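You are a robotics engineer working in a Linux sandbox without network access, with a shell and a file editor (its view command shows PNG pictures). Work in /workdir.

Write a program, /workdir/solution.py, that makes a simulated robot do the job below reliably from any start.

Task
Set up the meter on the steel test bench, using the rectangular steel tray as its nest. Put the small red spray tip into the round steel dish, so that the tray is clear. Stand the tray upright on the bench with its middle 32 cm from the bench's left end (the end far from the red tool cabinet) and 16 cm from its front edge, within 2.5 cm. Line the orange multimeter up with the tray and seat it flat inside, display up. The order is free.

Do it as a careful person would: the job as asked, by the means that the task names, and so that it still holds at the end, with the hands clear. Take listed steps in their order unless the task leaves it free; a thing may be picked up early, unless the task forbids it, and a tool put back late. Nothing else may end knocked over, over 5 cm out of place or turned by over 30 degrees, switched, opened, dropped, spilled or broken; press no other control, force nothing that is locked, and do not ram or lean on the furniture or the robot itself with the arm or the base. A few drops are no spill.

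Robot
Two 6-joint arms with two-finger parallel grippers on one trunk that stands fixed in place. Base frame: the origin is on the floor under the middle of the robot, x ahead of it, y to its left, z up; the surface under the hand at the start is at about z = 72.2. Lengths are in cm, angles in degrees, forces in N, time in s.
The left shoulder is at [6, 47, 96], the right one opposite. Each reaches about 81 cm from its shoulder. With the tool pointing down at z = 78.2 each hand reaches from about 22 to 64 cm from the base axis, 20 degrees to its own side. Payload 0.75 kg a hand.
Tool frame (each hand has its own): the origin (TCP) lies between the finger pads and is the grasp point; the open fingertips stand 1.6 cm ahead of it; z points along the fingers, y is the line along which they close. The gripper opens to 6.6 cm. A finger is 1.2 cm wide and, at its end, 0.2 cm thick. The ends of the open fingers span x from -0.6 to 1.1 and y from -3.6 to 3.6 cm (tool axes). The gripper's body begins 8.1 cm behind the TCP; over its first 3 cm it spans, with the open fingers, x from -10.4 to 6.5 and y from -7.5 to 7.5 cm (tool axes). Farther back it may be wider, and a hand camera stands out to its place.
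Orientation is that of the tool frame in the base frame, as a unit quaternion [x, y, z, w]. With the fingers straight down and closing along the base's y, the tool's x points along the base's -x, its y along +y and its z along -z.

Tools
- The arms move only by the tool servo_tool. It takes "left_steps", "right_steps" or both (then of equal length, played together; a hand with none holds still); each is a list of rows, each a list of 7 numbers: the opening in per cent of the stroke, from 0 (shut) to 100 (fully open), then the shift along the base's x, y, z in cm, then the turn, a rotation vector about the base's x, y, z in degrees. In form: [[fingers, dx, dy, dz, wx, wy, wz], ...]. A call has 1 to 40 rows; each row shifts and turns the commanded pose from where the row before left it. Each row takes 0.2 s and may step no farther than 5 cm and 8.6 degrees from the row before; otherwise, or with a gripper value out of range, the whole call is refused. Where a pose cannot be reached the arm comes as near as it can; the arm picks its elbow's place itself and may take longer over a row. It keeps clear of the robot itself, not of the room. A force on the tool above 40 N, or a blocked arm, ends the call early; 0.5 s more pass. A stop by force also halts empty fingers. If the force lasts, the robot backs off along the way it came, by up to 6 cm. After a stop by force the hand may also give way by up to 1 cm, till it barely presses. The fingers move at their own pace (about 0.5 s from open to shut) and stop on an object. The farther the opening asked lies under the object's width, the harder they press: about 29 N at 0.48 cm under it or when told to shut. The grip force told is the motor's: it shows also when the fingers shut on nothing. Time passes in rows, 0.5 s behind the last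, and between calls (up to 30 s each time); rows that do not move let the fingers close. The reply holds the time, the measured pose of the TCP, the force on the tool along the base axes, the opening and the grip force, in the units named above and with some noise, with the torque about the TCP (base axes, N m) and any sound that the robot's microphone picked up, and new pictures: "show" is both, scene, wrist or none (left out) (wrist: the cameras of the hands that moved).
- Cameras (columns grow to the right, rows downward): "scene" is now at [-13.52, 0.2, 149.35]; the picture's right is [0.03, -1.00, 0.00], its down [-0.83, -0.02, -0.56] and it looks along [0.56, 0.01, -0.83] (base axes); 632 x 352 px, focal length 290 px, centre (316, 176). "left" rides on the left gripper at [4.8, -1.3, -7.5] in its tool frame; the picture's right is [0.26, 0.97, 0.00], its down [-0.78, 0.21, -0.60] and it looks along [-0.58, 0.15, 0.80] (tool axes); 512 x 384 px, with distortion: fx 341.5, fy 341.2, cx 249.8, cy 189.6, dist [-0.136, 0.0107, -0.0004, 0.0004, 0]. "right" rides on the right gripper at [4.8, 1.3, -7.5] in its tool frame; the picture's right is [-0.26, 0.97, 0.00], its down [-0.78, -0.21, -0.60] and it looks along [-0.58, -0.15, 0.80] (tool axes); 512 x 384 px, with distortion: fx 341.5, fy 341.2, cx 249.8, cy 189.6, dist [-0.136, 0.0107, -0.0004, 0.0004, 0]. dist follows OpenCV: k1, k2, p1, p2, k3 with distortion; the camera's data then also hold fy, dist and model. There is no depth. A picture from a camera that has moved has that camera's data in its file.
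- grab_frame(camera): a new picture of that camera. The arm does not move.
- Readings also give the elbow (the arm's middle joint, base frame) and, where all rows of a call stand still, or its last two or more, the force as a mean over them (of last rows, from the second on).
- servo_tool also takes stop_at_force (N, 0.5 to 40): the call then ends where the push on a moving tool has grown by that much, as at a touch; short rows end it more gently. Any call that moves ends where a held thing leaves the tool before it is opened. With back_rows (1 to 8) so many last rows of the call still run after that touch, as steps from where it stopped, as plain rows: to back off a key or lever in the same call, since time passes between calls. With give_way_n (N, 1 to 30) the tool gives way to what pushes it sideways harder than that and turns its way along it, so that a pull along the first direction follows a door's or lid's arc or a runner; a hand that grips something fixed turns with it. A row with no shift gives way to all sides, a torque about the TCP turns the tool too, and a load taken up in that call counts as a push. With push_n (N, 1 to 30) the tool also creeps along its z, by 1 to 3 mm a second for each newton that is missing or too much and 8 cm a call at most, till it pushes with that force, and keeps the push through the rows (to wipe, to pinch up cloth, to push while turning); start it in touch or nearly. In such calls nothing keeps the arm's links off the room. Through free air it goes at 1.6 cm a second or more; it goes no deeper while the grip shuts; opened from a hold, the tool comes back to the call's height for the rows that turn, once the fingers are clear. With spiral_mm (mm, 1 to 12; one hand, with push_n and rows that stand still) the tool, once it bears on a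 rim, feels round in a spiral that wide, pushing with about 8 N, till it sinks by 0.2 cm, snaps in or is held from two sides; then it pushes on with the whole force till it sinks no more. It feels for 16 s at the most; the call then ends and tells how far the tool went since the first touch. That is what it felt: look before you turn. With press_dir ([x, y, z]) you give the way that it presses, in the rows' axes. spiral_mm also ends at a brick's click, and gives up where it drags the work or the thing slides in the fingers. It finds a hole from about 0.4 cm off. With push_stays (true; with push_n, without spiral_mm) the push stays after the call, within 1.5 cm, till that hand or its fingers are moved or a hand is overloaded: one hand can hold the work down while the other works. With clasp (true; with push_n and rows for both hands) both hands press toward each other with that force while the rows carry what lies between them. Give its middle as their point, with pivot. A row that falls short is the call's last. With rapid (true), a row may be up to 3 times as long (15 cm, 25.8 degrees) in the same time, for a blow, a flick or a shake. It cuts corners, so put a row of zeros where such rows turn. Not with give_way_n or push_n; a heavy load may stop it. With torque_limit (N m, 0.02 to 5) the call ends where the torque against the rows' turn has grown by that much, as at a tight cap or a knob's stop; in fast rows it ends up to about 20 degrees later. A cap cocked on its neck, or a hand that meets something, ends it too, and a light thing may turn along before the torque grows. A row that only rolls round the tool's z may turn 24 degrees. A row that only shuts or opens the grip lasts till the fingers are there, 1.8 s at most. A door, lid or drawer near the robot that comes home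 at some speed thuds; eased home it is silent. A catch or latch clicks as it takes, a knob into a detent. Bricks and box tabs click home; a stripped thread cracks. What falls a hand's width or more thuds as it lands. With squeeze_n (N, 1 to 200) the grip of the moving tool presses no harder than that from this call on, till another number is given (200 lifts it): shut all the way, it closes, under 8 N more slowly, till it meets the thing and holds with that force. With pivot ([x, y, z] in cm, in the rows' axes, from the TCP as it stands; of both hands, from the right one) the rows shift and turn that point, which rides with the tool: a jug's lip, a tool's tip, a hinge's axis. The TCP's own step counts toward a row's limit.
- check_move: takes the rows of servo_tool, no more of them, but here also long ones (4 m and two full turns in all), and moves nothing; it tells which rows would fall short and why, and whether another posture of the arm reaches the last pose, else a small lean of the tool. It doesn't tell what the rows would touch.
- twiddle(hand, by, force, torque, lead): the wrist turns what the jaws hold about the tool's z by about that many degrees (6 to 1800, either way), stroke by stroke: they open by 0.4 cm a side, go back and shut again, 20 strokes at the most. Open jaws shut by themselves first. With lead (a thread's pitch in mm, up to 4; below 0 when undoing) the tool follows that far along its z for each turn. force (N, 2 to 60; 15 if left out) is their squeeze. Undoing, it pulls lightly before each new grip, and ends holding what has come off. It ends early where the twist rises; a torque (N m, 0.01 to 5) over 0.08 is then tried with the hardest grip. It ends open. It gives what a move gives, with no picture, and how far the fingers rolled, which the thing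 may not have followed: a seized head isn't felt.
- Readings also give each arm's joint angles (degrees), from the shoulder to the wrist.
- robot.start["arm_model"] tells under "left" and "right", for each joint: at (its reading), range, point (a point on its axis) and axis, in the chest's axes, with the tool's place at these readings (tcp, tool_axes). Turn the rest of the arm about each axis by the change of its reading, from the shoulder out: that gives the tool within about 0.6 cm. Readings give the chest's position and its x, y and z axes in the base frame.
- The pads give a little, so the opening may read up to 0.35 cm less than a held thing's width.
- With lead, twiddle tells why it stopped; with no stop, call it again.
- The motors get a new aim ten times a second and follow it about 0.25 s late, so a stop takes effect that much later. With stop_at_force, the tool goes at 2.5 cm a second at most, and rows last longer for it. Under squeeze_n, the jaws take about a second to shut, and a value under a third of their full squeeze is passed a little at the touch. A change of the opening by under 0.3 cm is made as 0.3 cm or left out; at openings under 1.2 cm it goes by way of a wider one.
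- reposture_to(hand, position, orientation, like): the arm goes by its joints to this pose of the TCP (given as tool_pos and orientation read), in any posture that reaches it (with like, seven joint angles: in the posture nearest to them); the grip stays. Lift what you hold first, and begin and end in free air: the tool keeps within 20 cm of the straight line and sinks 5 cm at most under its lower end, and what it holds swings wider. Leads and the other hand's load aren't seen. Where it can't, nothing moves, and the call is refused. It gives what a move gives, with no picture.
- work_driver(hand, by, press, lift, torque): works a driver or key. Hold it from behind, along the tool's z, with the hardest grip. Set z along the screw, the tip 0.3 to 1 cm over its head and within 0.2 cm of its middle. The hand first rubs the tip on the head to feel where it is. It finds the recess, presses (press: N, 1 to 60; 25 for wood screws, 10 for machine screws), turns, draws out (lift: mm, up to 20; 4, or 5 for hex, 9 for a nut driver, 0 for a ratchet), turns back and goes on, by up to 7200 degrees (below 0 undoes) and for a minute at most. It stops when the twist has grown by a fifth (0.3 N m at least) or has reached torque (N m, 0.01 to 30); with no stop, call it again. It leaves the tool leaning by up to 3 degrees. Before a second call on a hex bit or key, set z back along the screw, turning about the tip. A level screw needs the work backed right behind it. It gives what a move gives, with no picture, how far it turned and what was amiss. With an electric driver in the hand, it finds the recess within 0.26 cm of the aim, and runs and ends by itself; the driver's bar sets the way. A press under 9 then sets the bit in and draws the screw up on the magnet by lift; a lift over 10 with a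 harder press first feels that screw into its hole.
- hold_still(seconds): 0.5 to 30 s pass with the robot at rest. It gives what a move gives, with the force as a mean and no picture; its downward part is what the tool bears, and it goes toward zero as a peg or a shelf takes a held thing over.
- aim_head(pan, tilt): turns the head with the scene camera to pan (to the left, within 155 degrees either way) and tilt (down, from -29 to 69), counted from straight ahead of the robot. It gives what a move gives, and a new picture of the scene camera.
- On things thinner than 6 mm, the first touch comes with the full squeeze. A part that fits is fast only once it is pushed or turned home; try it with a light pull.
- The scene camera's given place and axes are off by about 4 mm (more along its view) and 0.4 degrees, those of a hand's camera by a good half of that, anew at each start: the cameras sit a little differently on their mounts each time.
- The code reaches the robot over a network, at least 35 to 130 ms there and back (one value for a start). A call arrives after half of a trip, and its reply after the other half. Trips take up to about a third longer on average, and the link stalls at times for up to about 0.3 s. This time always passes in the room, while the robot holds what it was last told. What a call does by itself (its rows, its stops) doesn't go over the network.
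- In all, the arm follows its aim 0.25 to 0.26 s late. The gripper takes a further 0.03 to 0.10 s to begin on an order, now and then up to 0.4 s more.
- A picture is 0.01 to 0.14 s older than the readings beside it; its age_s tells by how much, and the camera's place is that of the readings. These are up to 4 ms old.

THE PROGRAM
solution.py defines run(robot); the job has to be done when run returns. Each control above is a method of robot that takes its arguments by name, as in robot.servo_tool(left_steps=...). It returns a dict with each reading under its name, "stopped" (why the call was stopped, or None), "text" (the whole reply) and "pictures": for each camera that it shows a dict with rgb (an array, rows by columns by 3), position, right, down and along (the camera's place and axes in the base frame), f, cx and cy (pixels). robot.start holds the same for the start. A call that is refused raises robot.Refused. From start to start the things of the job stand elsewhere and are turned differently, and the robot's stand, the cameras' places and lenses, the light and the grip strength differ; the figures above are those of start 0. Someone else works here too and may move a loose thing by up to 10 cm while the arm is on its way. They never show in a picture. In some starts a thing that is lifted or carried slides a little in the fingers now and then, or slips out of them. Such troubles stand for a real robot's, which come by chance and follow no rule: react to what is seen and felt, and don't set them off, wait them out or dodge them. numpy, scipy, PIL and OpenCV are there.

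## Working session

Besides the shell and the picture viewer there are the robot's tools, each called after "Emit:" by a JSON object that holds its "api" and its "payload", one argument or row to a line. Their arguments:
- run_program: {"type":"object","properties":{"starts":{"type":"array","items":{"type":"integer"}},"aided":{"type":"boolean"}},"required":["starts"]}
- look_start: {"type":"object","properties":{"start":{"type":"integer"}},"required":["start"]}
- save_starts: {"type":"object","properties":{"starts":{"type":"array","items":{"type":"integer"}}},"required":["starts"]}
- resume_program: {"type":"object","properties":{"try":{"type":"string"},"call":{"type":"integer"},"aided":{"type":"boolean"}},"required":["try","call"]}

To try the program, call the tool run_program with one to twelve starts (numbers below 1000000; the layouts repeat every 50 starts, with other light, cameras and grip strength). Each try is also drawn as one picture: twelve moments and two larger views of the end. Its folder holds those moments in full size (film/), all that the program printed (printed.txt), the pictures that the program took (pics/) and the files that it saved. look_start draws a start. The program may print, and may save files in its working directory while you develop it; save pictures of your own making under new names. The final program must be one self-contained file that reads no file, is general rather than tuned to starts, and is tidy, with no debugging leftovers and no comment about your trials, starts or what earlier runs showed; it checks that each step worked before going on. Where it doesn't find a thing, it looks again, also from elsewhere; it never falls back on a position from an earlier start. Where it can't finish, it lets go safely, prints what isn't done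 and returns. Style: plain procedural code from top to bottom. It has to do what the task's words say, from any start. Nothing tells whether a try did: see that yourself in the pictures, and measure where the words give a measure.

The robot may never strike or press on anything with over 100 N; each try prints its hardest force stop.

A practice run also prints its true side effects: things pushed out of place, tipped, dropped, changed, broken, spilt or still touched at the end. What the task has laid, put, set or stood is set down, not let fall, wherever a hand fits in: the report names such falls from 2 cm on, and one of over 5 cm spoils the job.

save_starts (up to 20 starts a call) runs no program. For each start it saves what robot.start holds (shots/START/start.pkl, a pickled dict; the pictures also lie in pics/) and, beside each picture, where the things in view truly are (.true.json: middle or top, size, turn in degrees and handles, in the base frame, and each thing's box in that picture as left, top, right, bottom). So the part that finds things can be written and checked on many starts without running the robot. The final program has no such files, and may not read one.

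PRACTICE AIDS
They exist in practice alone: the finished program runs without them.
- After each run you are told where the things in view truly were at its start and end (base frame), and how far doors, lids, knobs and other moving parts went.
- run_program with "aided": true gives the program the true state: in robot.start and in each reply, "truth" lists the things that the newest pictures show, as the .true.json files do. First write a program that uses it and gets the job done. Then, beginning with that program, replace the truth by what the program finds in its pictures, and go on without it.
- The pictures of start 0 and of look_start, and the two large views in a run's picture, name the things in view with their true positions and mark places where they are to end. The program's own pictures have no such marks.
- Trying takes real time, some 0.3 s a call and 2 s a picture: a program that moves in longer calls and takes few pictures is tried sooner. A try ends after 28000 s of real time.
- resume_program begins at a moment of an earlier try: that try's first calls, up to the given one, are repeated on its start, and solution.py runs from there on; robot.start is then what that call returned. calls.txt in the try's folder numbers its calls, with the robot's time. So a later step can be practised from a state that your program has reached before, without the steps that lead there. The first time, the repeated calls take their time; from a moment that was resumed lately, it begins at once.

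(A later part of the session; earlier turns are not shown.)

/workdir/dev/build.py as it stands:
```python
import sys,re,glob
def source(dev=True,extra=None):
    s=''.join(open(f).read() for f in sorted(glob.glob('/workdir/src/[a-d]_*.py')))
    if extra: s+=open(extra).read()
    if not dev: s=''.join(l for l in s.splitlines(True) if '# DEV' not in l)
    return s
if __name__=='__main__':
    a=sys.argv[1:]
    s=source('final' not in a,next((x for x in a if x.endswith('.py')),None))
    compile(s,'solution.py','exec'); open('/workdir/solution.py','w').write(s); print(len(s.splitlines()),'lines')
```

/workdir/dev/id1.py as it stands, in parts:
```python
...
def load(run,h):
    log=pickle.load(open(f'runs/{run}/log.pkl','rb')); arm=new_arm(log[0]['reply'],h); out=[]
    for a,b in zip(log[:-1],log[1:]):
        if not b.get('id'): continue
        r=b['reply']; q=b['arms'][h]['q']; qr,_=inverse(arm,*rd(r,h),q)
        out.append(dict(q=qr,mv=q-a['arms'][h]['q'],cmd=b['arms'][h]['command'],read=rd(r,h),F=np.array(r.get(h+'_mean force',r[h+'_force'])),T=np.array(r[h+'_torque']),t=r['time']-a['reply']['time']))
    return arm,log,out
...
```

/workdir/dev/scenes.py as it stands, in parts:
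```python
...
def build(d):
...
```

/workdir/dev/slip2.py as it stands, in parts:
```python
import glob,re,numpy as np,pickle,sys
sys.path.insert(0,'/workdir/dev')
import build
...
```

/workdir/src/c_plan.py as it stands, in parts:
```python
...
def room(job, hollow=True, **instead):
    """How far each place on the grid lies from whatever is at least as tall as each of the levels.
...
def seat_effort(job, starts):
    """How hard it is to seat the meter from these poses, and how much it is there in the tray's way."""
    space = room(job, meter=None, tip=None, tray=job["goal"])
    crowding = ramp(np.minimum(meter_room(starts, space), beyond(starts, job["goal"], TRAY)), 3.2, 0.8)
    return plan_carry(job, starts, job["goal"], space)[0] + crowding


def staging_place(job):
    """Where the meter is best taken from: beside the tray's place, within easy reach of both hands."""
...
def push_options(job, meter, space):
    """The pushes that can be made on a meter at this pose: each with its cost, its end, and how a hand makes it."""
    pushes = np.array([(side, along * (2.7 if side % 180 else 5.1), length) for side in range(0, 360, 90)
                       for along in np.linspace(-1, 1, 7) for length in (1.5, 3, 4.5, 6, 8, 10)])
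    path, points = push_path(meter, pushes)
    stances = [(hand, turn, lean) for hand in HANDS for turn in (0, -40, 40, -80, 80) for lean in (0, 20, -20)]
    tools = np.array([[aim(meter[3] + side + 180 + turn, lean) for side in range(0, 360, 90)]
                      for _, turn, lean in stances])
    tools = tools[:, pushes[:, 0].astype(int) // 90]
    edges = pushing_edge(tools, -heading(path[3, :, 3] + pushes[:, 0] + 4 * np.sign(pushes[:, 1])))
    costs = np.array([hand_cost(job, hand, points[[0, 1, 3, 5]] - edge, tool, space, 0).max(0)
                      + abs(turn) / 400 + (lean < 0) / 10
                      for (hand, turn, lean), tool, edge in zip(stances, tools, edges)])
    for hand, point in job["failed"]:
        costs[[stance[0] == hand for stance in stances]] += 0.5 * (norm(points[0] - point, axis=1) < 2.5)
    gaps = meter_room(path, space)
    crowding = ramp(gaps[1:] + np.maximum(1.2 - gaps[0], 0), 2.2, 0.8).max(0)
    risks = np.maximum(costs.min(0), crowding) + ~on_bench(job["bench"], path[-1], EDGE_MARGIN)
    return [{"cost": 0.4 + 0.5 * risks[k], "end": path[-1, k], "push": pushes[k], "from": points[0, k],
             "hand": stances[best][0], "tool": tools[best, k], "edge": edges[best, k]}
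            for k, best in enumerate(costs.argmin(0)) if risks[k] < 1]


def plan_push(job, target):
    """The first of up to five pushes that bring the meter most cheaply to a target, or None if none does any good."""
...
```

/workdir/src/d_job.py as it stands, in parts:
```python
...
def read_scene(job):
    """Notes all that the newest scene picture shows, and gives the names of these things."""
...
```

```bash
cd /workdir; cat src/b_arm.py
```

```text
# ---------------------------------------------------------------- the arms

HANDS = ("left", "right")
JOINTS = [0, 1, 3, 4, 5, 6]
SAG = np.array([0.0, 0.027, 0.009, 0.035, 0.023, 0.0])          # degrees for each cm of lever
FRICTION = np.array([0.14, 0.43, 0.26, 0.03, 0.15, 0.13])       # degrees, without load
STIFFNESS = np.array([230.0, 240.0, 510.0, 90.0, 200.0, 50.0])  # N cm for each degree
# What an arm's readings may be off by: its joints, its camera's place and axes, and a shift against the head camera.
OFFSETS = np.r_[1.0, 0.7, 0.7, 2.2, 2.2, 2.5, [0.2] * 3, [0.35] * 3, [0.7] * 3]
SLOTS = {"left": slice(0, 15), "right": slice(15, 30), "meter": slice(30, 33), "tray": slice(33, 36)}
MARGINS = np.array([[1, 1, 24, 1, 1, 1], [-1] * 6])             # kept from the joints' ends; the elbow stays bent
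OPENING = 6.6
GENTLE, FIRM = 8.0, 11.0                                        # the range of the squeeze between both hands


def aim(toward, lean, roll=0.0):
    """Tool axes with the fingers leaning from straight down toward a heading."""
    n, lean = heading(toward), np.radians(lean)
    z = n * np.sin(lean) - UP * np.cos(lean)
    x = -n * np.cos(lean) - UP * np.sin(lean)
    return np.c_[x, np.cross(z, x), z] @ spin(UP * np.radians(roll))


def new_job(robot):
    """All that is known: the arms, the things, and one Kalman filter over their errors."""
    start = robot.start
    job = dict.fromkeys(("mount", "bench", "goal", "meter", "tray", "likely tray", "dish", "tip"))
    job.update(robot=robot, failed=[], balance=np.zeros(6), squeeze=FIRM)
    job["doubt"] = np.diag(np.r_[OFFSETS, OFFSETS, np.ones(6)] ** 2)
    chest, axes = np.array(start["chest position"]), np.array(start["chest axes"])
    for hand in HANDS:
        model = start["arm_model"][hand]
        job[hand] = {"at": np.radians(model["at"])[JOINTS],
                     "limits": np.radians(np.array(model["range"])[JOINTS].T + MARGINS),
                     "points": chest + np.array(model["point"])[JOINTS] @ axes,
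                     "axes": unit(np.array(model["axis"])[JOINTS] @ axes),
                     "tcp": chest + np.array(model["tcp"]) @ axes,
                     "tool": Rot.from_matrix((np.array(model["tool_axes"]) @ axes).T).as_matrix(),
                     "error": np.zeros(15), "touch": np.zeros(3), "grip": 100.0, "stopped": False}
    take(job, start)
    for hand in HANDS:
        relax(job[hand])
    return job


def forward(arm, q):
    """Tool place, tool axes, Jacobian and joint places at these joint angles."""
    turn, shift, axes, points = np.eye(3), np.zeros(3), [], []
    for axis, point, angle in zip(arm["axes"], arm["points"], q - arm["at"]):
        axes.append(turn @ axis)
        points.append(turn @ point + shift)
        step = spin(axes[-1] * angle)
        turn, shift = step @ turn, step @ (shift - points[-1]) + points[-1]
    p, axes, points = turn @ arm["tcp"] + shift, np.array(axes), np.array(points)
    return p, turn @ arm["tool"], np.vstack([np.cross(axes, p - points).T, axes.T]), points


def inverse(arm, p, tool, q, low=-np.inf, high=np.inf):
    """Joint angles near q, and within limits, that come as near to a pose as they can."""
    scale = np.r_[1, 1, 1, 20, 20, 20]
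    for _ in range(40):
        at, axes, jac, _ = forward(arm, q)
        miss, jac = np.r_[p - at, spin_of(tool @ axes.T)] * scale, jac * scale[:, None]
        if norm(miss) < 0.005:
            break
        for _ in range(3):
            step = np.linalg.solve(jac.T @ jac + 0.5 * np.eye(6), jac.T @ miss)
            jac = jac * np.where(step > 0, q < high, q > low)
        q = np.clip(q + step * 0.3 / max(np.abs(step).max(), 0.3), low, high)
    return q


def error_map(arm, q):
    """How an arm's offsets shift and turn its camera about the tool point (cm, degrees)."""
    _, tool, jac, _ = forward(arm, q)
    m = np.zeros((6, 15))
    m[:, :6] = jac * np.r_[[np.pi / 180] * 3, 1, 1, 1][:, None]
    m[:3, 6:9], m[3:, 9:12], m[:3, 12:] = tool, tool, np.eye(3)
    return m


def tool_error(arm, q):
    e = error_map(arm, q) @ (arm["error"] * np.r_[[1] * 6, [0] * 6, [1] * 3])
    return e[:3], spin(np.radians(e[3:]))


def lead(arm, q):
    """The pose to command so that the soft joints come to rest at q and press with the arm's push."""
    p, tool, jac, points = forward(arm, q)
    sag = SAG * jac[2]
    load = np.cross(jac[3:].T, p + tool @ arm["touch"] - points) @ arm["push"] / STIFFNESS
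    friction = FRICTION + 0.45 * np.abs(sag + 0.5 * load)
    return forward(arm, q + np.radians(sag + load + arm["slack"] * friction + arm["bias"]))[:2]


def relax(arm):
    """The arm's command is now the one that holds it where it is."""
    arm["slack"], arm["bias"], arm["push"] = np.zeros(6), np.zeros(6), np.zeros(3)
    arm["command"] = lead(arm, arm["q"])


def take(job, reply):
    """Notes a reply's readings, corrected by what is known of each arm's offsets."""
    fresh = reply is not job.get("reply")  # DEV
    job["reply"] = reply
    for hand in HANDS:
        arm = job[hand]
        arm["read"] = np.array(reply[hand + "_tool_pos"]), Rot.from_quat(reply[hand + "_orientation"]).as_matrix()
        arm["q"] = inverse(arm, *arm["read"], np.radians(reply[hand + "_joint angles"])[JOINTS])
        shift, turn = tool_error(arm, arm["q"])
        arm["p"], arm["R"] = arm["read"][0] + shift, turn @ arm["read"][1]
        arm["width"] = reply[hand + "_gripper_width"]
    if fresh: LOG.append(dict(reply=reply, job=copy.deepcopy({k: v for k, v in job.items() if k not in ("robot", "reply", "clutter")})))  # DEV


def between(a, b, t):
    return a[0] + t * (b[0] - a[0]), spin(t * spin_of(b[1] @ a[1].T)) @ a[1]


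def row_count(a, b, step, turn):
    return int(max(1, np.ceil(norm(b[0] - a[0]) / step), np.ceil(np.degrees(norm(spin_of(b[1] @ a[1].T))) / turn)))


def play(job, commands, show, rest):
    """Sends a list of commanded poses for each hand. False if the robot stopped short."""
    rows = {hand: [] for hand in commands}
    for poses in zip(*commands.values()):
        n = max(row_count(job[hand]["command"], pose, 4.8, 8.4) for hand, pose in zip(commands, poses))
        for hand, pose in zip(commands, poses):
            p, tool = job[hand]["command"]
            row = np.r_[pose[0] - p, np.degrees(spin_of(pose[1] @ tool.T))] / n
            rows[hand] += [[job[hand]["grip"], *row.tolist()]] * n
            job[hand]["command"] = pose
    for hand in rows:
        rows[hand] += [[job[hand]["grip"], 0, 0, 0, 0, 0, 0]] * rest
    total = max(map(len, rows.values()))
    for first in range(0, total, 40):
        steps = {hand + "_steps": part[first:first + 40] for hand, part in rows.items()}
        try:
            take(job, job["robot"].servo_tool(show=show if first + 40 >= total else "none", **steps))
            trouble = job["reply"]["stopped"] or "out of reach" in job["reply"]["text"] and "out of reach"
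        except job["robot"].Refused as refusal:
            trouble = str(refusal)
        if trouble:
            print("Stopped:", trouble)
            for hand in commands:
                relax(job[hand])
                job[hand]["stopped"] = True
            return False
    return True


def move(job, ways, step=3.5, show="none", rest=1, learn=0.6):
    """Takes each hand through its list of poses, and learns from what it then misses the last one by."""
    legs = {hand: list(zip([(job[hand]["p"], job[hand]["R"])] + way, way)) for hand, way in ways.items()}
    counts = np.max([[row_count(a, b, step, min(6.5, 3 * step)) for a, b in way] for way in legs.values()], axis=0)
    commands, aims = {hand: [] for hand in ways}, {}
    for hand in ways:
        arm, q = job[hand], job[hand]["q"]
        for (a, b), n in zip(legs[hand], counts):
            for k in range(n):
                before, (p, tool) = q, between(a, b, (k + 1) / n)
                for _ in range(2):
                    shift, turn = tool_error(arm, q)
                    q = inverse(arm, p - shift, turn.T @ tool, q, *arm["limits"])
                arm["slack"] = np.clip(arm["slack"] + np.degrees(q - before) / 0.1, -1, 1)
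                commands[hand].append(lead(arm, q))
        aims[hand] = q
    if not play(job, commands, show, rest):
        return False
    for hand in ways:
        miss = np.degrees(aims[hand] - job[hand]["q"]) * [0, 1, 1, 0, 1, 0]
        job[hand]["bias"] = np.clip(job[hand]["bias"] + learn * miss, -1.5, 1.5)
        job[hand]["miss"] = ways[hand][-1][0] - job[hand]["p"]  # DEV
    print("   #%d" % (len(LOG) - 1), *["%s %s %s F%d" % (h[0], job[h]["miss"], np.degrees(job[h]["q"][3:]).round(), norm(job["reply"][h + "_force"])) for h in ways])  # DEV
    return all(norm(way[-1][0] - job[hand]["p"]) < 2.5 for hand, way in ways.items())


def set_grip(job, hand, width):
    job[hand]["grip"] = 100 * width / OPENING
    return play(job, {hand: []}, "none", 4)


def high_way(arm, p, tool):
    """A way to a pose that lies above everything on the bench. Halfway the tool is turned as by the joints,
    since the shortest turn may wind the wrist up."""
    q = inverse(arm, p, tool, arm["at"])
    q[3:] = q[3:] if q[4] > 0 else q[3:] * [1, -1, 1] + [np.pi, 0, np.pi]
    turned = forward(arm, (arm["q"] + wrap(q, 2 * np.pi)) / 2)[1]
    first, last = (np.r_[end[:2], max(end[2], BENCH_Z + 18)] for end in (arm["p"], p))
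    return [(first, arm["R"]), ((first + last) / 2, turned), (last, tool), (p, tool)]


def travel(job, poses, show="none"):
    ways = {hand: high_way(job[hand], *pose) for hand, pose in poses.items()}
    return move(job, ways, step=4.2, show=show, rest=2, learn=0.3)


def unwind(job, hand, pose):
    """Takes an arm by its joints to a pose, in the usual posture. Its command is then known exactly."""
    try:
        take(job, job["robot"].reposture_to(hand=hand, position=pose[0].tolist(), like=[0, 0, 0, 100, 0, 80, 0],
                                            orientation=Rot.from_matrix(pose[1]).as_quat().tolist()))
    except job["robot"].Refused as refusal:
        print("Stopped:", refusal)
        return
    relax(job[hand])
    if not job["reply"]["stopped"]:
        job[hand].update(command=pose, stopped=False)


def hand_balls(width):
    """Balls [x, y, z, radius] in tool axes that cover a hand."""
    finger = [[0.2, 0.1, 1.2, 0.6], [0.3, 0.3, 0, 0.9], [0.5, 0.6, -1.7, 1.3], [0.7, 0.8, -3.8, 1.9],
              [0.5, 1.2, -6.5, 2.2]]
    body = [[0, y, -9.8, 2.4] for y in (-5.3, -2, 2, 5.3)]
    body += [[4.6, 0, -8.3, 1.9], [-4, 0, -13, 2.2], [-8, 0, -11.5, 3.0], [0, 0, -14, 3.5], [0, 0, -19, 3.5]]
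    return np.array([[x, side * (width / 2 + y), z, r] for side in (-1, 1) for x, y, z, r in finger] + body)


def mask_balls(pic, points, radii):
    depth = (points - pic["position"]) @ pic["along"]
    for centre, radius, far in zip(np.round(project(pic, points)).astype(int), radii, depth):
        if far > 3:
            cv2.circle(pic["free"], centre.tolist(), int(radius * pic["f"] / far + 0.5), 0, -1)


def picture(job, camera):
    """A camera's picture from the newest reply, or else a fresh one."""
    pictures = job["reply"]["pictures"]
    if camera not in pictures:
        pictures.update(job["robot"].grab_frame(camera=camera)["pictures"])
    return pictures[camera]


def scene_picture(job):
    """The newest scene picture, corrected for its mount, with 1 in "free" where the robot does not hide the bench."""
    pic = picture(job, "scene")
    pic = dict(pic, free=np.ones(pic["rgb"].shape[:2], np.float32))
    for arm in (job[hand] for hand in HANDS):
        balls, joints = hand_balls(arm["width"]), forward(arm, arm["q"])[3]
        mask_balls(pic, arm["p"] + balls[:, :3] @ arm["R"].T, balls[:, 3] + 0.4)
        mask_balls(pic, np.linspace(joints[[1, 2]], joints[[2, 4]], 10).reshape(-1, 3), [4.5] * 20)
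    turn, shift = job["mount"] = job["mount"] or fit_mount(pic)
    axes = np.array([pic[name] for name in CAMERA_AXES])
    pic.update(zip(CAMERA_AXES, turn @ axes), position=pic["position"] + shift @ axes)
    platform = (PLATFORM + [2, 0, 0.2]) * [[x, y, 1] for x in (1, -0.8) for y in (-1, 1)]
    cv2.fillConvexPoly(pic["free"], cv2.convexHull(project(pic, platform).astype(np.int32)), 0)
    return pic


def hand_picture(job, hand):
    """A hand's newest picture, its place corrected by the arm's offsets, with 0 in "free" where hands are."""
    arm, other, pic = job[hand], job[HANDS[hand == "left"]], picture(job, hand)
    tcp, tool = arm["read"]
    free = np.ones(pic["rgb"].shape[:2], np.float32)
    finger = np.linspace([[-0.55, 0, 2.0], [1.0, 0, 1.9], [1.0, 0.4, 1.9], [-0.55, 0.4, 2.0]],
                         [[-2.3, 0, -5.5], [4.0, 0, -5.5], [4.0, 3.3, -5.5], [-2.3, 3.3, -5.5]], 9).reshape(-1, 3)
    for side in (-1, 1):
        points = tcp + (finger + [0, arm["width"] / 2 - 0.12, 0]) * [1, side, 1] @ tool.T
        cv2.fillConvexPoly(free, cv2.convexHull(project(pic, points).astype(np.int32)), 0)
    e = error_map(arm, arm["q"]) @ arm["error"]
    turn = spin(np.radians(e[3:]))
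    pic = dict(pic, free=free, position=tcp + e[:3] + turn @ (pic["position"] - tcp), pivot=tcp + e[:3],
               **{name: turn @ pic[name] for name in CAMERA_AXES})
    balls = hand_balls(other["width"])
    mask_balls(pic, other["p"] + balls[:, :3] @ other["R"].T, balls[:, 3] + 0.3)
    return pic


def note(job, name, pose):
    """Takes a thing's pose from the head camera, unless that only confirms what is known more exactly."""
    known, slot = job[name], SLOTS[name]
    same = known is not None and norm(pose[:2] - known[:2]) < 0.6 and abs(wrap(pose[3] - known[3], 180)) < 4
    if name == "tray" and same:
        job["doubt"][slot, slot] += np.diag([0.02, 0.02, 0.3])
        return
    job[name] = pose
    job["doubt"][slot], job["doubt"][:, slot] = 0, 0
    job["doubt"][slot, slot] = np.diag([0.1, 0.1, 0.6] if name == "meter" else [0.25, 0.15, 2.5])


def observe(job, hand, name, least_view=0.2):
    """Refines a thing's pose and an arm's offsets by that hand's picture. False if it does not show it there."""
    arm, known, pic = job[hand], job[name].copy(), hand_picture(job, hand)
    known[:3] = pic["pivot"] + (known[:3] - pic["pivot"]) @ spin(np.radians([*known[4:], 0]))
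    if name == "tray":
        pic = without(pic, job["meter"], METER)
    effect = np.zeros((6, 6))
    effect[:3, :3], effect[:3, 5] = np.eye(3), np.radians(np.cross(UP, known[:3] - pic["pivot"]))
    effect[[3, 4, 5], [5, 3, 4]] = 1
    m = np.zeros((6, 36))
    m[:, SLOTS[hand]], m[[0, 1, 3], SLOTS[name]] = -effect @ error_map(arm, arm["q"]), np.eye(3)
    job["doubt"][SLOTS[hand], SLOTS[hand]] += np.diag((0.08 * OFFSETS) ** 2)
    expected = m @ job["doubt"] @ m.T + np.diag(np.square([0.08, 0.08, 0.08, 0.3, 0.25, 0.25]))
    spread = 1.2 * np.sqrt(np.diag(expected)) + [0.3, 0.3, 0.2, 1, 0.7, 0.7]
    fit = (fit_meter if name == "meter" else fit_tray)(pic, known, spread, pic["pivot"])
    miss, weight = fit["pose"] - known, np.linalg.inv(expected + fit["doubt"])
    print("   observe", hand, name, miss, "view %.2f found %.2f chi %.1f" % (fit["view"], fit["found"], miss @ weight @ miss), np.sqrt(np.diag(fit["doubt"])))  # DEV
    if fit["view"] < least_view or fit["found"] < 0.7 or miss @ weight @ miss > 45:
        return False
    gain = job["doubt"] @ m.T @ weight
    job["doubt"] = job["doubt"] - gain @ m @ job["doubt"]
    for key, slot in SLOTS.items():
        if key in HANDS:
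            job[key]["error"] += (gain @ miss)[slot]
        elif job[key] is not None:
            job[key][[0, 1, 3]] += (gain @ miss)[slot]
    take(job, job["reply"])
    return True
```

```bash
cd /workdir; cat src/a_see.py
```

```text
"""Sets up the multimeter in the steel tray.

The meter is slid into line beside the tray's place with shut fingers, the tray is carried there by one wall, and
the red tip is put into the dish. The meter is wider than a gripper opens, so both hands then clasp it between
their lower fingertips and seat it. Before each step the head camera surveys the bench, which also checks the
step before; the hand cameras refine what it found.
Poses of things are [x, y, z of the underside, heading of the short axis, tilt about x, tilt about y].
"""
import cv2
import numpy as np
from numpy.linalg import norm
from scipy.spatial.transform import Rotation as Rot
import copy, pickle, time  # DEV
LOG = []  # DEV
np.set_printoptions(precision=2, suppress=True, linewidth=220)  # DEV

BENCH_Z = 72.2
BENCH_DEPTH = 57.5                       # the robot's platform hides the front edge, so it is reckoned from the back
FROM_LEFT, FROM_FRONT = 32.0, 16.0
METER = np.array([4.9, 8.0, 5.6])        # half width, half length, height
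PLATE = np.array([3.8, 6.83, 4.65])      # the meter's dark face: half width, half length, height
DISPLAY = np.array([3.05, 2.5, 5.97])    # half width, from, to
TRAY = np.array([6.48, 8.98, 3.5])       # half width, half length, height
DISH = np.array([7.4, 7.4, 4.2])
TIP = np.array([1.5, 1.5, 3.0])
DISC = np.array([1.4, 0.97])             # the tip's red foot: radius, height
TRAY_FLOOR, DISH_FLOOR = 0.4, 1.4
PLATFORM = np.array([17.5, 60.0, 83.8])  # the robot's own platform: front, half width, top
MOTOR = np.array([14.0, 78.0])           # the fixed motor begins this far from the bench's front edge and left end
GRID = np.stack(np.meshgrid(np.arange(0, 95, 0.5), np.arange(-80, 70, 0.5), indexing="ij"), -1)
UP = np.array([0.0, 0.0, 1.0])
FLAT = np.array([1, 1, 1e-3, 1, 1e-3, 1e-3])
CAMERA_AXES = ("right", "down", "along")
SURE = 0.55                              # the score from which the tray or the dish counts as found


# ---------------------------------------------------------------- geometry

def unit(v):
    return v / (norm(v, axis=-1, keepdims=True) + 1e-12)


def heading(degrees):
    angle = np.radians(degrees)
    return np.stack([np.cos(angle), np.sin(angle), 0 * angle], -1)


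def bearing(v):
    return np.degrees(np.arctan2(v[..., 1], v[..., 0]))


def wrap(degrees, period=360):
    return (degrees + period / 2) % period - period / 2


def spin(vector):
    return cv2.Rodrigues(np.array(vector, float))[0]


def spin_of(matrix):
    return Rot.from_matrix(matrix).as_rotvec()


def axes_of(degrees):
    return np.array([heading(degrees)[:2], heading(degrees + 90)[:2]])


def at_height(xy, height):
    return np.concatenate([xy, np.full(xy.shape[:-1] + (1,), BENCH_Z + height)], -1)


def flat_pose(xy, turn=0.0):
    return np.array([xy[0], xy[1], BENCH_Z, turn, 0, 0], float)


def place(points, pose, pivot=None):
    """Model points at one pose or many; the tilt turns about pivot."""
    many = pose.reshape(-1, 6)
    zero = np.zeros(len(many))
    turn = Rot.from_rotvec(np.c_[zero, zero, many[:, 3]], degrees=True).as_matrix()
    tilt = Rot.from_rotvec(np.c_[many[:, 4:6], zero], degrees=True).as_matrix()
    about = many[:, None, :3] if pivot is None else pivot
    out = (points @ turn.transpose(0, 2, 1) + many[:, None, :3] - about) @ tilt.transpose(0, 2, 1) + about
    return out.reshape(pose.shape[:-1] + points.shape)


def outline(half_x, y0, y1, z, spacing, radius=0.01):
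    """Points along a rectangle with rounded corners, and their outward normals."""
    corners = np.array([[-half_x, y0, z], [half_x, y0, z], [half_x, y1, z], [-half_x, y1, z]])
    points = np.vstack([np.linspace(a, b, max(2, int(norm(b - a) / spacing)) + 2)[1:-1]
                        for a, b in zip(corners, np.roll(corners, -1, 0))])
    core = np.clip(points, corners[0] + [radius, radius, 0], corners[2] - [radius, radius, 0])
    normals = unit(points - core)
    return core + radius * normals, normals


def underside(poses, spacing=1.0):
    """Points round the meter's underside at one pose or many."""
    return place(outline(METER[0], -METER[1], METER[1], 0, spacing, 1.5)[0], poses)


def beyond(xy, pose, size):
    """How far points lie outside a thing's footprint; below zero inside it."""
    over = np.abs((xy[..., :2] - pose[:2]) @ axes_of(pose[3]).T) - size[:2] + 1.5
    return norm(np.maximum(over, 0), axis=-1) + np.minimum(over.max(-1), 0) - 1.5


def disc(radius):
    return cv2.getStructuringElement(cv2.MORPH_ELLIPSE, (int(4 * radius) + 1,) * 2)


# ---------------------------------------------------------------- pictures

def project(pic, points):
    q = (points - pic["position"]) @ np.array([pic[name] for name in CAMERA_AXES]).T
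    depth = np.maximum(q[..., 2], 0.5)
    x, y = q[..., 0] / depth, q[..., 1] / depth
    if "dist" in pic:
        k1, k2, p1, p2 = pic["dist"][:4]
        r = np.minimum(x * x + y * y, 2.0)
        s = 1 + k1 * r + k2 * r * r
        x, y = x * s + 2 * p1 * x * y + p2 * (r + 2 * x * x), y * s + p1 * (r + 2 * y * y) + 2 * p2 * x * y
    return np.stack([pic["cx"] + pic["f"] * x, pic["cy"] + pic.get("fy", pic["f"]) * y], -1)


def sample(image, pixels):
    """Bilinear values of an image at any array of pixels."""
    flat = pixels.reshape(-1, 2).astype(np.float32)
    n = len(flat)
    flat = np.vstack([flat, np.zeros((-n % 512, 2), np.float32)]).reshape(-1, 512, 2)
    out = cv2.remap(image, flat, None, cv2.INTER_LINEAR, borderMode=cv2.BORDER_CONSTANT, borderValue=0)
    return out.reshape((-1,) + image.shape[2:])[:n].reshape(pixels.shape[:-1] + image.shape[2:])


def read(pic, layers, points):
    """The values of each layer where a picture shows these points."""
    return np.moveaxis(sample(np.dstack(layers).astype(np.float32), project(pic, points)), -1, 0)


def blur(image, sigma):
    return cv2.GaussianBlur(image.astype(np.float32), (0, 0), sigma)


def lightness(pic, sigma):
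    return blur(np.log(pic["rgb"].mean(2) + 8.0), sigma)


def orangeness(pic):
    r, g, b = blur(pic["rgb"], 0.6).transpose(2, 0, 1)
    hue = (g - b) / np.maximum(r - b, 1)
    vivid = np.clip(((r - b) / (r + g + b + 25) - 0.17) / 0.12, 0, 1)
    return vivid * np.clip((hue - 0.2) / 0.15, 0, 1) * np.clip((0.95 - hue) / 0.15, 0, 1)


def redness(pic):
    r, g, b = blur(pic["rgb"], 0.6).transpose(2, 0, 1)
    hue = (g - b) / np.maximum(r - b, 1)
    return np.clip(((r - g) / (r + g + 20) - 0.14) / 0.12, 0, 1) * np.clip((0.4 - hue) / 0.15, 0, 1)


def against_bench(pic):
    """How much lighter and how much bluer than the bench each pixel of a scene picture is."""
    logs = blur(np.log(pic["rgb"] + 8.0), 0.7)
    middle = read(pic, [logs, pic["free"]], at_height(GRID[66:120, 110:210], 0))
    logs -= np.median(middle[:3, middle[3] > 0.99], axis=1)
    return logs.mean(2), logs[..., 2] - logs[..., 0]


def without(pic, pose, size, margin=0.3):
    """A picture in which a thing no longer counts as free view."""
    ring = outline(size[0] + margin, -size[1] - margin, size[1] + margin, 0, 1.0, 1.5)[0]
    points = place(np.vstack([ring, ring + UP * min(size[2], PLATE[2])]), pose)
    points = points[(points - pic["position"]) @ pic["along"] > 1]
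    free = pic["free"].copy()
    if len(points) > 2:
        cv2.fillConvexPoly(free, cv2.convexHull(project(pic, points).astype(np.int32)), 0)
    return dict(pic, free=free)


# ---------------------------------------------------------------- fitting models

def search(score, guess, spread, rounds=9, count=900):
    """Cross-entropy search for the pose with the best score."""
    rng = np.random.default_rng(0)
    poses = guess + rng.normal(size=(3 * count, 6)) * spread
    for k in range(rounds):
        value = score(poses) - 0.006 * (((poses - guess) / spread) ** 2).sum(1)
        best = poses[np.argsort(-value)[:40]]
        step = (best[rng.integers(0, 40, count)] - best[rng.integers(0, 40, count)]) * 0.5
        step += rng.normal(size=(count, 6)) * spread * 0.1 * 0.7 ** k
        poses = np.vstack([best, best[rng.integers(0, 20, count)] + step])
    return best[0], score(best[:1])[0]


def scan(score, places, turns):
    """The best pose near the best of many places, and its score."""
    poses = np.vstack([np.c_[at_height(places, 0), np.tile([turn, 0, 0], (len(places), 1))] for turn in turns])
    values = np.concatenate([score(part) for part in np.array_split(poses, len(poses) // 4000 + 1)])
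    found = []
    for _ in range(6):
        best = poses[values.argmax()]
        values[norm(poses[:, :2] - best[:2], axis=1) < 3] = -9
        found.append(search(score, best, FLAT * [1.5, 1.5, 1, 8, 1, 1], 6, 200))
    return max(found, key=lambda pair: pair[1])


def fit_edges(pic, points, normals, respond, pose, guess, spread, pivot, reaches):
    """Draws a model's edges onto the picture's. Gives the pose, its covariance, the share of the edges
    in view, and the share of these that were found."""
    tangents = np.cross(UP, normals)
    for reach in reaches:
        at = project(pic, place(points, pose, pivot))
        across = unit(project(pic, place(points + 0.02 * tangents, pose, pivot)) - at)[:, ::-1] * [1, -1]
        across *= np.sign(((project(pic, place(points + 0.02 * normals, pose, pivot)) - at) * across).sum(1))[:, None]
        offsets = np.arange(-reach - 1, reach + 1.01, 0.25)
        pixels = at[:, None] + offsets[:, None] * across[:, None]
        strength = respond(pixels)
        free = sample(pic["free"], pixels).min(1) > 0.99
        peak = (strength * np.exp(-0.5 * (offsets / (1.2 * reach)) ** 2)).argmax(1)
        top = strength[np.arange(len(peak)), peak]
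        near = np.clip(strength - 0.6 * top[:, None], 0, None) * (np.abs(offsets - offsets[peak, None]) < 1.6)
        target = at + ((near * offsets).sum(1) / (near.sum(1) + 1e-9))[:, None] * across
        found = free & (top > 1)
        for _ in range(4):
            trial = project(pic, place(points, pose + np.vstack([np.zeros(6), 0.01 * np.eye(6)]), pivot))
            miss = ((trial - target) * across).sum(-1)
            slope = (miss[1:] - miss[0]).T / 0.01
            weight = found * np.minimum(top / 3, 1) / (1 + (miss[0] / max(0.3 * reach, 0.5)) ** 2) ** 2
            firmness = slope.T @ (slope * weight[:, None])
            pull = slope.T @ (weight * miss[0]) + (pose - guess) / spread ** 2
            pose = pose - np.linalg.solve(firmness + np.diag(1 / spread ** 2), pull)
    return {"pose": pose, "doubt": np.linalg.inv(firmness / 4 + np.diag(0.1 / spread ** 2)), "view": free.mean(),
            "found": (found & (np.abs(miss[0]) < 1.2)).sum() / max(free.sum(), 1)}


def best_fit(fits, guess, spread):
    return max(fits, key=lambda fit: fit["found"] - 0.02 * norm((fit["pose"] - guess) / spread) ** 2)


def fit_meter(pic, guess, spread, pivot=None):
    """Fits the meter near a guess: first by its colours, then by the edges of its face and display."""
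    scale = pic["f"] / norm(guess[:3] - pic["position"])
    eye = (pic["position"] - guess[:3]) @ spin(UP * np.radians(guess[3]))
    plate, plate_out = outline(PLATE[0], -PLATE[1], PLATE[1], PLATE[2], 0.5)
    plate[(plate_out * (eye - plate)).sum(1) > 0, 2] -= 0.2
    window, window_out = outline(*DISPLAY, PLATE[2] + 0.17, 0.4)
    edges, brighter = np.vstack([plate, window]), np.vstack([plate_out, -window_out])
    ring, out = outline(METER[0] - 0.3, 0.3 - METER[1], METER[1] - 0.3, 3.4, 1.6)
    ring = ring[(out * unit(eye - ring)).sum(1) > -0.35]
    face = np.array([[x, y, PLATE[2]] for x in (-3.1, -1, 1, 3.1) for y in (-6.1, -3.5, -1, 1.7)])
    glass = np.array([[x, y, PLATE[2]] for x in (-2.4, -0.8, 0.8, 2.4) for y in (3.1, 4.2, 5.3)])
    around, out = outline(METER[0] + 1, -METER[1] - 1, METER[1] + 1, 2.2, 2.5)
    around[:, 2] -= 2 * np.clip(out @ unit(eye), 0, 1)
    groups = [ring, face, glass, around, (edges + 0.4 * brighter)[::3], (edges - 0.4 * brighter)[::3]]
    probes, parts = np.vstack(groups), np.cumsum([len(group) for group in groups[:-1]])
    logs = blur(np.log(pic["rgb"] + 10.0), max(0.5, 0.17 * scale))
    orange = blur(orangeness(pic), max(0.5, 0.25 * scale))
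    layers = np.dstack([orange, logs[..., 1], np.ones_like(orange), logs[..., 0]]) * pic["free"][..., None]

    def score(poses):
        *patches, bright, dark = np.split(sample(layers, project(pic, place(probes, poses, pivot))), parts, 1)
        r, f, g, a = (patch.sum(1).T for patch in patches)  # ring, face, glass, around: orange, light, count
        contrast = np.clip(g[1] / (g[2] + 0.01) - f[1] / (f[2] + 0.01), -1, 1.3)
        contrast *= np.minimum(g[2] / 6, 1) * np.minimum(f[2] / 6, 1)
        seen = bright[..., 2] * dark[..., 2] > 0.99
        steps = (np.clip(2 * (bright - dark)[..., 3], -1, 1) * seen).mean(1) / (0.7 * seen.mean(1) + 0.3)
        stray = f[0] / len(face) + g[0] / len(glass) + a[0] / len(around)
        return r[0] / (0.7 * r[2] + 0.3 * len(ring)) + 0.5 * contrast + 2 * steps - stray

    red, green = blur(pic["rgb"][..., 0], 0.6), blur(pic["rgb"][..., 1], 0.6)

    def respond(pixels):
        return np.gradient(np.vstack([sample(red, pixels[:len(plate)]), sample(green, pixels[len(plate):])]), axis=1)

    reaches = np.maximum(max(2.0, 0.6 * scale) * np.array([1, 0.5, 0.25, 0]), 1.5)
    seeds = search(score, guess, spread)[0], search(score, guess, spread / 4, 6, 300)[0], guess
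    fits = [fit_edges(pic, edges, brighter, respond, pose, guess, spread, pivot, reaches) for pose in seeds]
    return best_fit(fits, guess, spread)


def fit_tray(pic, guess, spread, pivot):
    """Fits the tray near a guess in a hand's picture, by its thin bright rim and the foot of its far wall."""
    scale = pic["f"] / norm(guess[:3] - pic["position"])
    light = lightness(pic, 1.0)
    rim, out = outline(TRAY[0], -TRAY[1], TRAY[1], TRAY[2] - 0.03, 0.4, 1.5)
    far = (unit(place(rim, guess) - pic["position"]) * place(out, guess * [0, 0, 0, 1, 0, 0])).sum(1) > 0.25
    foot = (rim - 0.55 * out - (TRAY[2] - 0.7) * UP)[far][::2]
    probes, weights = np.vstack([rim[::2], foot]), np.r_[np.ones(len(rim[::2])), np.full(len(foot), 0.8)]
    edges = np.clip(np.hypot(*np.gradient(light)) / 0.03, 0, 1) + np.clip((light - lightness(pic, 3.0)) / 0.06, 0, 1)
    free = cv2.erode(pic["free"], np.ones((7, 7)))
    layers = np.dstack([blur(edges, 0.12 * scale) * free, free])

    def score(poses):
        value, seen = np.average(sample(layers, project(pic, place(probes, poses, pivot))), 1, weights).T
        return value / (0.7 * seen + 0.3)

    def respond(pixels):
        profile = cv2.blur(sample(light, pixels), (1, 3))
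        padded = np.pad(profile, ((0, 0), (10, 10)), "edge")
        before, after = padded[:, :-20], padded[:, 20:]
        return np.maximum(profile - (before + after) / 2, 0) / 0.03 + np.abs(after - before) / 0.2

    return best_fit([fit_edges(pic, rim, out, respond, pose, guess, spread, pivot, [max(4, 0.3 * scale), 3.5, 3])
                     for pose in (search(score, guess, spread)[0], guess)], guess, spread)


def fit_tip(pic, spot):
    """The spot on which the tip stands, by its disc's far edge, whose size also tells its height; else the guess."""
    guess, out = np.r_[spot, 0, 0, 0], heading(bearing(spot - pic["position"]) + np.r_[-105:-24:4, 25:106:4])
    red = blur(pic["rgb"] @ [1.0, -1.0, 0.0], 0.6)
    reaches = np.maximum(pic["f"] / norm(spot - pic["position"]) * np.array([0.6, 0.3, 0.15, 0]), 1.5)
    fit = fit_edges(pic, DISC[0] * out + DISC[1] * UP, out, lambda pixels: -np.gradient(sample(red, pixels), axis=1),
                    guess, guess, np.array([1, 1, 0.5, 1e-3, 1e-3, 1e-3]), None, reaches)
    print("   fit_tip", fit["pose"][:3] - spot, fit["view"], fit["found"])  # DEV
    return fit["pose"][:3] if fit["view"] > 0.6 and fit["found"] > 0.75 else spot


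def fit_mount(pic):
    """How the head camera truly sits: the turn and the shift, in its own axes, that bring the dark platform's
    outer edges to where its picture shows them. None of either if it does not show them."""
    points, out = outline(PLATFORM[0], -PLATFORM[1], PLATFORM[1], PLATFORM[2], 0.5)
    outer, light = (np.abs(points[:, 1]) > 49) & (out[:, 0] > -0.5), lightness(pic, 0.6)
    given, axes = np.r_[pic["position"], 0, 0, 0], np.array([pic[name] for name in CAMERA_AXES])
    fit = fit_edges(pic, points[outer] - given[:3], out[outer],
                    lambda pixels: np.gradient(sample(light, pixels), axis=1) / 0.008,
                    given, given, np.array([1, 1, 1, 0.8, 0.8, 0.8]), None, [9, 4, 2, 1.5, 1.5])
    print("   fit_mount", fit["pose"] - given, fit["view"], fit["found"])  # DEV
    pose = fit["pose"] if fit["view"] > 0.4 and fit["found"] > 0.9 else given
    undo = place(np.eye(3), pose) - pose[:3]
    return axes @ undo.T @ axes.T, axes @ undo @ (given - pose)[:3]


# ---------------------------------------------------------------- finding things

def find_bench(pic):
    """The bench's turn and how far out its back edge and its left end lie, or None. Beyond them it is paler."""
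    light, blue = against_bench(pic)

    def steps(turn, along, across, axis):
        grid = np.stack(np.meshgrid(along, across, indexing="ij"), -1) @ axes_of(turn)
        pale, free = np.moveaxis(read(pic, [light + 2 * blue, pic["free"]], at_height(grid, 0)), axis + 1, 1)
        inside = np.clip((0.6 - np.abs(pale[:-7])) / 0.3, 0, 1) * free[:-7] * free[7:]
        return (np.clip(pale[7:] - pale[5:-2], -0.5, 0.5) * inside).mean(1)

    along, across, turns = np.arange(50, 105, 0.25), np.arange(-10, 70, 0.25), np.arange(-9, 9.1, 3)
    backs = np.array([steps(turn, along, across[:160], 0) for turn in turns])
    k, edge = np.unravel_index(backs.argmax(), backs.shape)
    lefts = steps(turns[k], along[edge + 5] - np.arange(2, 26, 0.5), across, 1)
    if min(backs.max(), lefts.max()) < 0.06:
        return None
    return {"turn": turns[k], "back": along[edge + 5], "left": across[lefts.argmax() + 5]}


def from_corner(bench, xy):
    """How far points lie from the bench's front edge and from its left end."""
    along, across = np.moveaxis(xy[..., :2] @ axes_of(bench["turn"]).T, -1, 0)
    return along - bench["back"] + BENCH_DEPTH, bench["left"] - across


def on_bench(bench, xy, margin):
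    front, left = from_corner(bench, xy)
    return (front > margin) & (front < BENCH_DEPTH - margin) & (left > margin)


def by_motor(bench, xy, margin):
    front, left = from_corner(bench, xy)
    return (front > MOTOR[0] - margin) & (left > MOTOR[1] - margin)


def find_meter(pic, bench):
    """The meter's pose anywhere on the bench, or None."""
    orange, free = read(pic, [orangeness(pic), pic["free"]], at_height(GRID, 3))
    ring = cv2.circle(np.zeros((41, 41), np.float32), (20, 20), 13, 1, 10)
    middle = GRID.reshape(-1, 2)[(cv2.filter2D(orange * free, -1, ring) * on_bench(bench, GRID, 0)).argmax()]
    for spread in (FLAT * [3, 3, 1, 45, 1, 1], np.array([3, 3, 1.5, 45, 10, 10])):
        fits = [fit_meter(pic, flat_pose(middle, turn), spread) for turn in range(0, 360, 60)]
        fit = max(fits, key=lambda fit: fit["found"] * fit["view"] ** 0.5)
        print("   meter", fit["pose"], fit["view"], fit["found"])  # DEV
        if fit["view"] > 0.4 and fit["found"] > 0.8:
            return fit["pose"]
    return None


def find_tray(pic, bench):
    """The tray's likeliest pose in a scene picture, and its score: dark walls round a plain, pale floor."""
    free = cv2.erode(pic["free"], np.ones((3, 3)))
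    dark = np.clip((lightness(pic, 2.5) - lightness(pic, 0.7)) / 0.12, -1, 1)
    pale = np.clip(against_bench(pic)[0] / 0.15, -1, 1)
    layers = np.dstack([dark * free, 0.25 + 0.75 * free, (0.2 * pale - 0.7 * np.abs(dark)) * free])
    rim, out = outline(TRAY[0] - 0.1, 0.1 - TRAY[1], TRAY[1] - 0.1, 2.7, 2.0)
    floor = np.array([[x, y, 2.0] for x in (-3.5, 0, 3.5) for y in (-6, -3, 3, 6)])
    probes = np.vstack([rim, rim - 1.2 * UP, floor])

    def score(poses):
        walls, inside = np.split(sample(layers, project(pic, place(probes, poses))), [2 * len(rim)], 1)
        toward = unit(pic["position"] - poses[:, :3])
        facing = np.abs((place(out, poses * [0, 0, 0, 1, 0, 0]) * toward[:, None]).sum(-1))
        weight = np.tile(np.minimum(facing + 0.1, 0.35), 2)
        return (walls[..., 0] * weight).sum(1) / (walls[..., 1] * weight).sum(1) + inside[..., 2].mean(1)

    places = np.stack(np.meshgrid(np.arange(22, 72, 0.8), np.arange(-25, 50, 0.8)), -1)
    return scan(score, places[on_bench(bench, places, 4)], np.arange(0, 180, 7.5))


def find_dish(pic, bench):
    """The dish's likeliest pose in a scene picture, and its score: a bright round rim, a pale floor, bench round it."""
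    layers = np.dstack([against_bench(pic)[0], pic["free"]])
    ring = heading(np.arange(0, 360, 12))
    rings = [ring * (DISH[0] + wider) + UP * DISH[2] for wider in (-0.3, 0.8, 2.6)]
    probes = np.vstack([*rings, ring * 3.5 + [1, 0, DISH_FLOOR]])

    def score(poses):
        light, free = sample(layers, project(pic, place(probes, poses))).reshape(-1, 4, len(ring), 2).T
        rim, outside, around, floor = np.moveaxis(light, 1, 0)
        value = np.clip((rim - outside) / 0.1, -1, 1) + np.clip(floor / 0.4, -0.5, 0.5)
        value -= np.clip(-around / 0.3 - 1, 0, 1)
        return (value * free.min(1)).sum(0) / np.maximum(free.min(1).sum(0), 22) / 1.5

    places = GRID[44:, 80:]
    return scan(score, places[on_bench(bench, places, 5) & ~by_motor(bench, places, 3)], [0])


def find_vessels(pic, bench):
    """The dish and the tray, each with its score. Either may pass for the other, so both orders of search are tried."""
    dish, tray = find_dish(pic, bench), find_tray(pic, bench)
    pairs = [(dish, find_tray(without(pic, dish[0], DISH), bench)),
             (find_dish(without(pic, tray[0], TRAY), bench), tray)]
    print("   vessels", *["dish %s %.2f tray %s %.2f;" % (d[0][:2], d[1], t[0][[0, 1, 3]], t[1]) for d, t in pairs])  # DEV
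    return max(pairs, key=lambda pair: pair[0][1] + pair[1][1])


def find_tip(pic, region):
    """Where in a region of the grid the tip lies, or None: a small red disc with nothing red or black round it."""
    light = lightness(pic, 0.7)
    black = light < np.median(light[pic["free"] > 0]) - 0.9
    red, black = read(pic, [redness(pic) * pic["free"], black * pic["free"]], at_height(GRID, TRAY_FLOOR + 0.3))
    ring = np.float32(disc(3.5) - np.pad(disc(2), 3))
    value = cv2.filter2D(red, -1, np.float32(disc(1.5))) / 4 - cv2.filter2D(red + 0.4 * black, -1, ring) / 4
    value *= region
    middle = GRID.reshape(-1, 2)[value.argmax()]
    print("   tip", middle, value.max())  # DEV
    if value.max() < 1.0:
        return None
    fine = middle + np.stack(np.meshgrid(*[np.arange(-2.5, 2.51, 0.1)] * 2), -1)
    red = read(pic, [redness(pic), pic["free"]], at_height(fine, TRAY_FLOOR + 0.55))[0]
    hull = cv2.moments(cv2.convexHull(fine[red > 0.5 * red.max()].astype(np.float32)))
    return np.array([hull["m10"], hull["m01"]]) / hull["m00"] if hull["m00"] > 0.5 else None


def clutter_heights(pic, bench):
    """Heights over the grid of the motor and of the dark and the coloured things, with a margin round them."""
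    light, blue, free = read(pic, [*against_bench(pic), pic["free"]], at_height(GRID, 1))
    shown = (free > 0.9) & on_bench(bench, GRID, 1.5)
    dark = np.uint8((blue > 0.16) & (light < 0.5) & shown)
    heights = cv2.morphologyEx(dark | ((blue < -0.16) & shown), cv2.MORPH_OPEN, disc(0.5)) * np.float32(3.6)
    heights[cv2.morphologyEx(dark, cv2.MORPH_OPEN, disc(3.5)) > 0] = 9
    return np.maximum(cv2.dilate(heights, disc(1)), 30 * by_motor(bench, GRID, 0))
```

```bash
cd /workdir; time python3 /tmp/dbg.py 1; cat dev/sub.py; cat dev/rep.sh; ls runs | tail -30
```

```text
[46.2  4.8 72.2 89.4  0.  -0. ] [67.  15.9] [ 36.4 -10.   72.2  92.7   0.    0. ]
[ -8.5 -11.9   3.6] gap 0.2: r[0.  1.7 3. ] -> 1.14 (best 0.99) carry 1.13
[ -7.3 -12.2   2.9] gap 0.5: r[270.   -1.8   1.5] r[0.  1.7 1.5] -> 1.06 (best 0.99) carry 0.98
[  0.7 -13.3   4.4] gap 1.4: -> 4.04 (best 0.99) carry 3.54
[ -1.  -11.8   0.1] gap 0.4: -> 3.78 (best 0.99) carry 2.52
[ -1.8 -12.5   8.1] gap 0.2: r[270.   -1.8   8. ] l[0.  5.1 1.5] -> 0.71 (best 0.99) carry 0.70
[ -0.2 -12.9  -3. ] gap 1.2: r[270.   -0.9   6. ] l[0.  5.1 1.5] r[270.    0.9   3. ] -> 0.96 (best 0.99) carry 0.87
[ -4.3 -12.4   1.3] gap 0.9: r[270.    0.    4.5] r[0.  1.7 1.5] -> 1.06 (best 0.99) carry 0.98
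[ -7.2 -13.    2.6] gap 1.4: r[270.   -1.8   1.5] l[0.  3.4 1.5] -> 1.04 (best 0.99) carry 1.03
[  0.2 -13.6   7.3] gap 1.4: -> 3.71 (best 0.99) carry 3.20
[ -7.8 -12.4  -2.5] gap 1.1: l[0.  3.4 1.5] r[270.   -1.8   1.5] -> 0.89 (best 0.99) carry 0.88
def sub(f,a,b):
    s=open(f).read(); assert s.count(a)==1,(f,a,s.count(a)); open(f,'w').write(s.replace(a,b))
def func(f,name,new):
    import re
    s=open(f).read(); m=re.search(r'^def %s\(.*?(?=\n\n\n|\Z)'%name,s,re.S|re.M); assert m,name
    open(f,'w').write(s[:m.start()]+new.strip('\n')+s[m.end():] if new.strip() else s[:m.start()]+s[m.end():].lstrip('\n'))
A,B,C,D=['/workdir/src/%s.py'%n for n in ('a_see','b_arm','c_plan','d_job')]
#!/bin/bash
# compact report of the steps of runs
for d in "$@"; do echo "=== $d"; grep -E "^==|^   push|^   effort|plan_t|carry_meter|Stop|Not done" runs/$d/dev.txt | sed -E 's/np.float64//g; s/, 72.2//g; s/, -?0.0, -?0.0//g; s/goal \[[^]]*\]//; s/^   plan_tip.*/   tip/; s/^   plan_tray/   tray/; s/(carry_meter [^{]*).*/\1/; s/(push [a-z]* \[[^]]*\]).*/\1/; s/ dish \[[^]]*\]//; s/ tip\([^)]*\)//; s/(effort [0-9.]* [0-9.]*).*/\1/' | awk '/^== t/{printf "\n%s", substr($0,6); next}{printf " %s",$0}' | tr -s ' ' | cut -c1-260; echo; done
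052_start315
052_start318
052_start319
052_start320
052_start321
052_start322
052_start323
052_start324
052_start326
053_start201
053_start252
053_start259
053_start284
053_start285
053_start289
053_start318
053_start81
054_start318
055_start201
055_start284
055_start285
055_start301
055_start312
055_start318
056_start201
056_start284
056_start285
056_start301
056_start312
056_start318
real	0m21.089s
user	0m20.861s
sys	0m0.426s
```

```bash
cd /workdir; cat > /tmp/dbg2.py <<'E'
import pickle, numpy as np, sys, time
sys.path.insert(0,'/workdir/dev')
import build
src=build.source(False).replace("if risks[k] < 1]","if risks[k] < LIM]").replace("    return [{\"cost\": 0.4","    global DBG; DBG=(pushes,costs.min(0),crowding,gaps)\n    return [{\"cost\": 0.4")
LIM=1
exec(src)
np.set_printoptions(precision=1,suppress=True,linewidth=200)
f,k=('runs/052_start201/log.pkl',41)
G=pickle.load(open(f,'rb'))
k=[i for i in range(k-6,k+6) if 'scene' in G[i]['reply']['pictures']][-1]
job=dict(G[k]['job'],reply=G[k]['reply']); read_scene(job); print(job['tray'],job['tip'],job['meter'],job['dish'])
job['tray']=job['goal'].copy(); job['tip']=job['dish'][:2].copy()
for off in ([0.7,-13.3,4.4],[-1,-11.8,0.1],[0.2,-13.6,7.3]):
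    job['meter']=job['goal']+[off[0],off[1],0,off[2],0,0]
    push_options(job,job['meter'],room(job,hollow=False,meter=None))
    p,c,cr,g=DBG
    print(off)
    for s in (0,90,180,270):
        m=(p[:,0]==s)&(p[:,2]==6)
        print(s,'hand',c[m],'crowd',cr[m], 'gap', g[:,m][:,3])
    for LIM in (1,1.5,2,3):
        job['meter']=job['goal']+[off[0],off[1],0,off[2],0,0]; s=''
        for step in range(6):
            target=staging_place(job); now,best=seat_effort(job,np.array([job['meter'],target]))
            q=plan_push(job,target) if now>best+0.2 else None
            if q is None: break
            job['meter']=q['end']; s+=' %s%s(%.1f)'%(q['hand'][0],q['push'],2*(q['cost']-0.4))
        print(LIM,s,now)
E
python3 /tmp/dbg2.py
```

```text
[46.2  4.8 72.2 89.4  0.  -0. ] [67.  15.9] [ 36.4 -10.   72.2  92.7   0.    0. ] [67.9 14.2 72.2 -6.5 -0.   0. ]
[0.7, -13.3, 4.4]
0 hand [6.8 5.8 4.9 4.3 4.  2.1 2.1] crowd [0. 0. 0. 0. 0. 0. 0.] gap [1.5 3.  4.5 6.  7.1]
90 hand [0.1 0.  0.  0.  0.  0.  0. ] crowd [0.3 0.3 0.3 0.3 0.7 1.5 2.5] gap [1.5 1.5 1.5 1.5 1.5]
180 hand [0.  0.  0.  0.  0.1 0.2 0.6] crowd [2.5 2.5 2.5 2.5 2.5 2.5 2.5] gap [1.5 0.  0.  0.  0. ]
270 hand [1.  1.2 1.6 3.1 4.  5.3 7.4] crowd [0.7 0.2 0.  0.  0.3 0.3 0.3] gap [1.5 2.  2.  2.  2. ]
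1  4.042618978975628
1.5  r[270.   -1.8  10. ](1.2) l[0.  5.1 3. ](0.1) 1.0558838378473072
2  r[270.   -0.9   6. ](1.6) r[270.    0.    4.5](0.3) 0.7188237871158243
3  r[270.   -0.9   6. ](1.6) r[270.    0.    4.5](0.3) 0.7188237871158243
[-1, -11.8, 0.1]
0 hand [7.1 6.2 5.4 4.3 3.9 3.8 3.8] crowd [0. 0. 0. 0. 0. 0. 0.] gap [0.5 2.  3.5 5.  6.5]
90 hand [0.5 0.  0.  0.  0.  0.  0. ] crowd [1.1 1.1 0.5 0.5 1.1 1.1 1.1] gap [0.5 0.5 0.5 0.5 0.5]
180 hand [0.  0.  0.  0.  0.1 0.2 0.5] crowd [1.1 1.1 1.1 1.1 1.1 1.1 1.1] gap [0.5 0.  0.  0.  0. ]
270 hand [0.7 0.9 1.1 2.5 3.1 3.9 5.1] crowd [1.1 1.1 0.5 0.5 0.5 1.1 1.1] gap [0.5 0.5 0.5 0.5 0.5]
1  3.7930192032254055
1.5  r[270.   -1.8   8. ](1.1) l[0.  5.1 3. ](0.1) 0.9625056689777899
2  r[270.   -1.8   8. ](1.1) l[0.  5.1 3. ](0.1) 0.9625056689777899
3  r[270.   -1.8   8. ](1.1) l[0.  5.1 3. ](0.1) 0.9625056689777899
[0.2, -13.6, 7.3]
0 hand [5.9 5.3 4.7 4.2 2.2 1.1 1.1] crowd [0. 0. 0. 0. 0. 0. 0.] gap [1.5 3.  4.5 6.  7.3]
90 hand [0. 0. 0. 0. 0. 0. 0.] crowd [0.3 0.  0.3 0.3 0.7 1.5 2.5] gap [1.5 1.5 1.5 1.5 1.5]
180 hand [0.  0.  0.  0.  0.1 0.2 0.5] crowd [2.5 2.5 2.5 2.5 2.5 2.5 2.5] gap [1.5 0.  0.  0.  0. ]
270 hand [1.  1.1 1.3 2.6 3.3 4.3 5.7] crowd [0.  0.  0.  0.  0.  0.3 0.3] gap [1.5 2.  2.  2.5 2.5]
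1  3.7243610232500317
1.5  r[270.   -0.9  10. ](1.3) 0.8498151162364656
2  r[270.   -0.9  10. ](1.3) 0.8498151162364656
3  r[270.   -0.9  10. ](1.3) 0.8498151162364656
```

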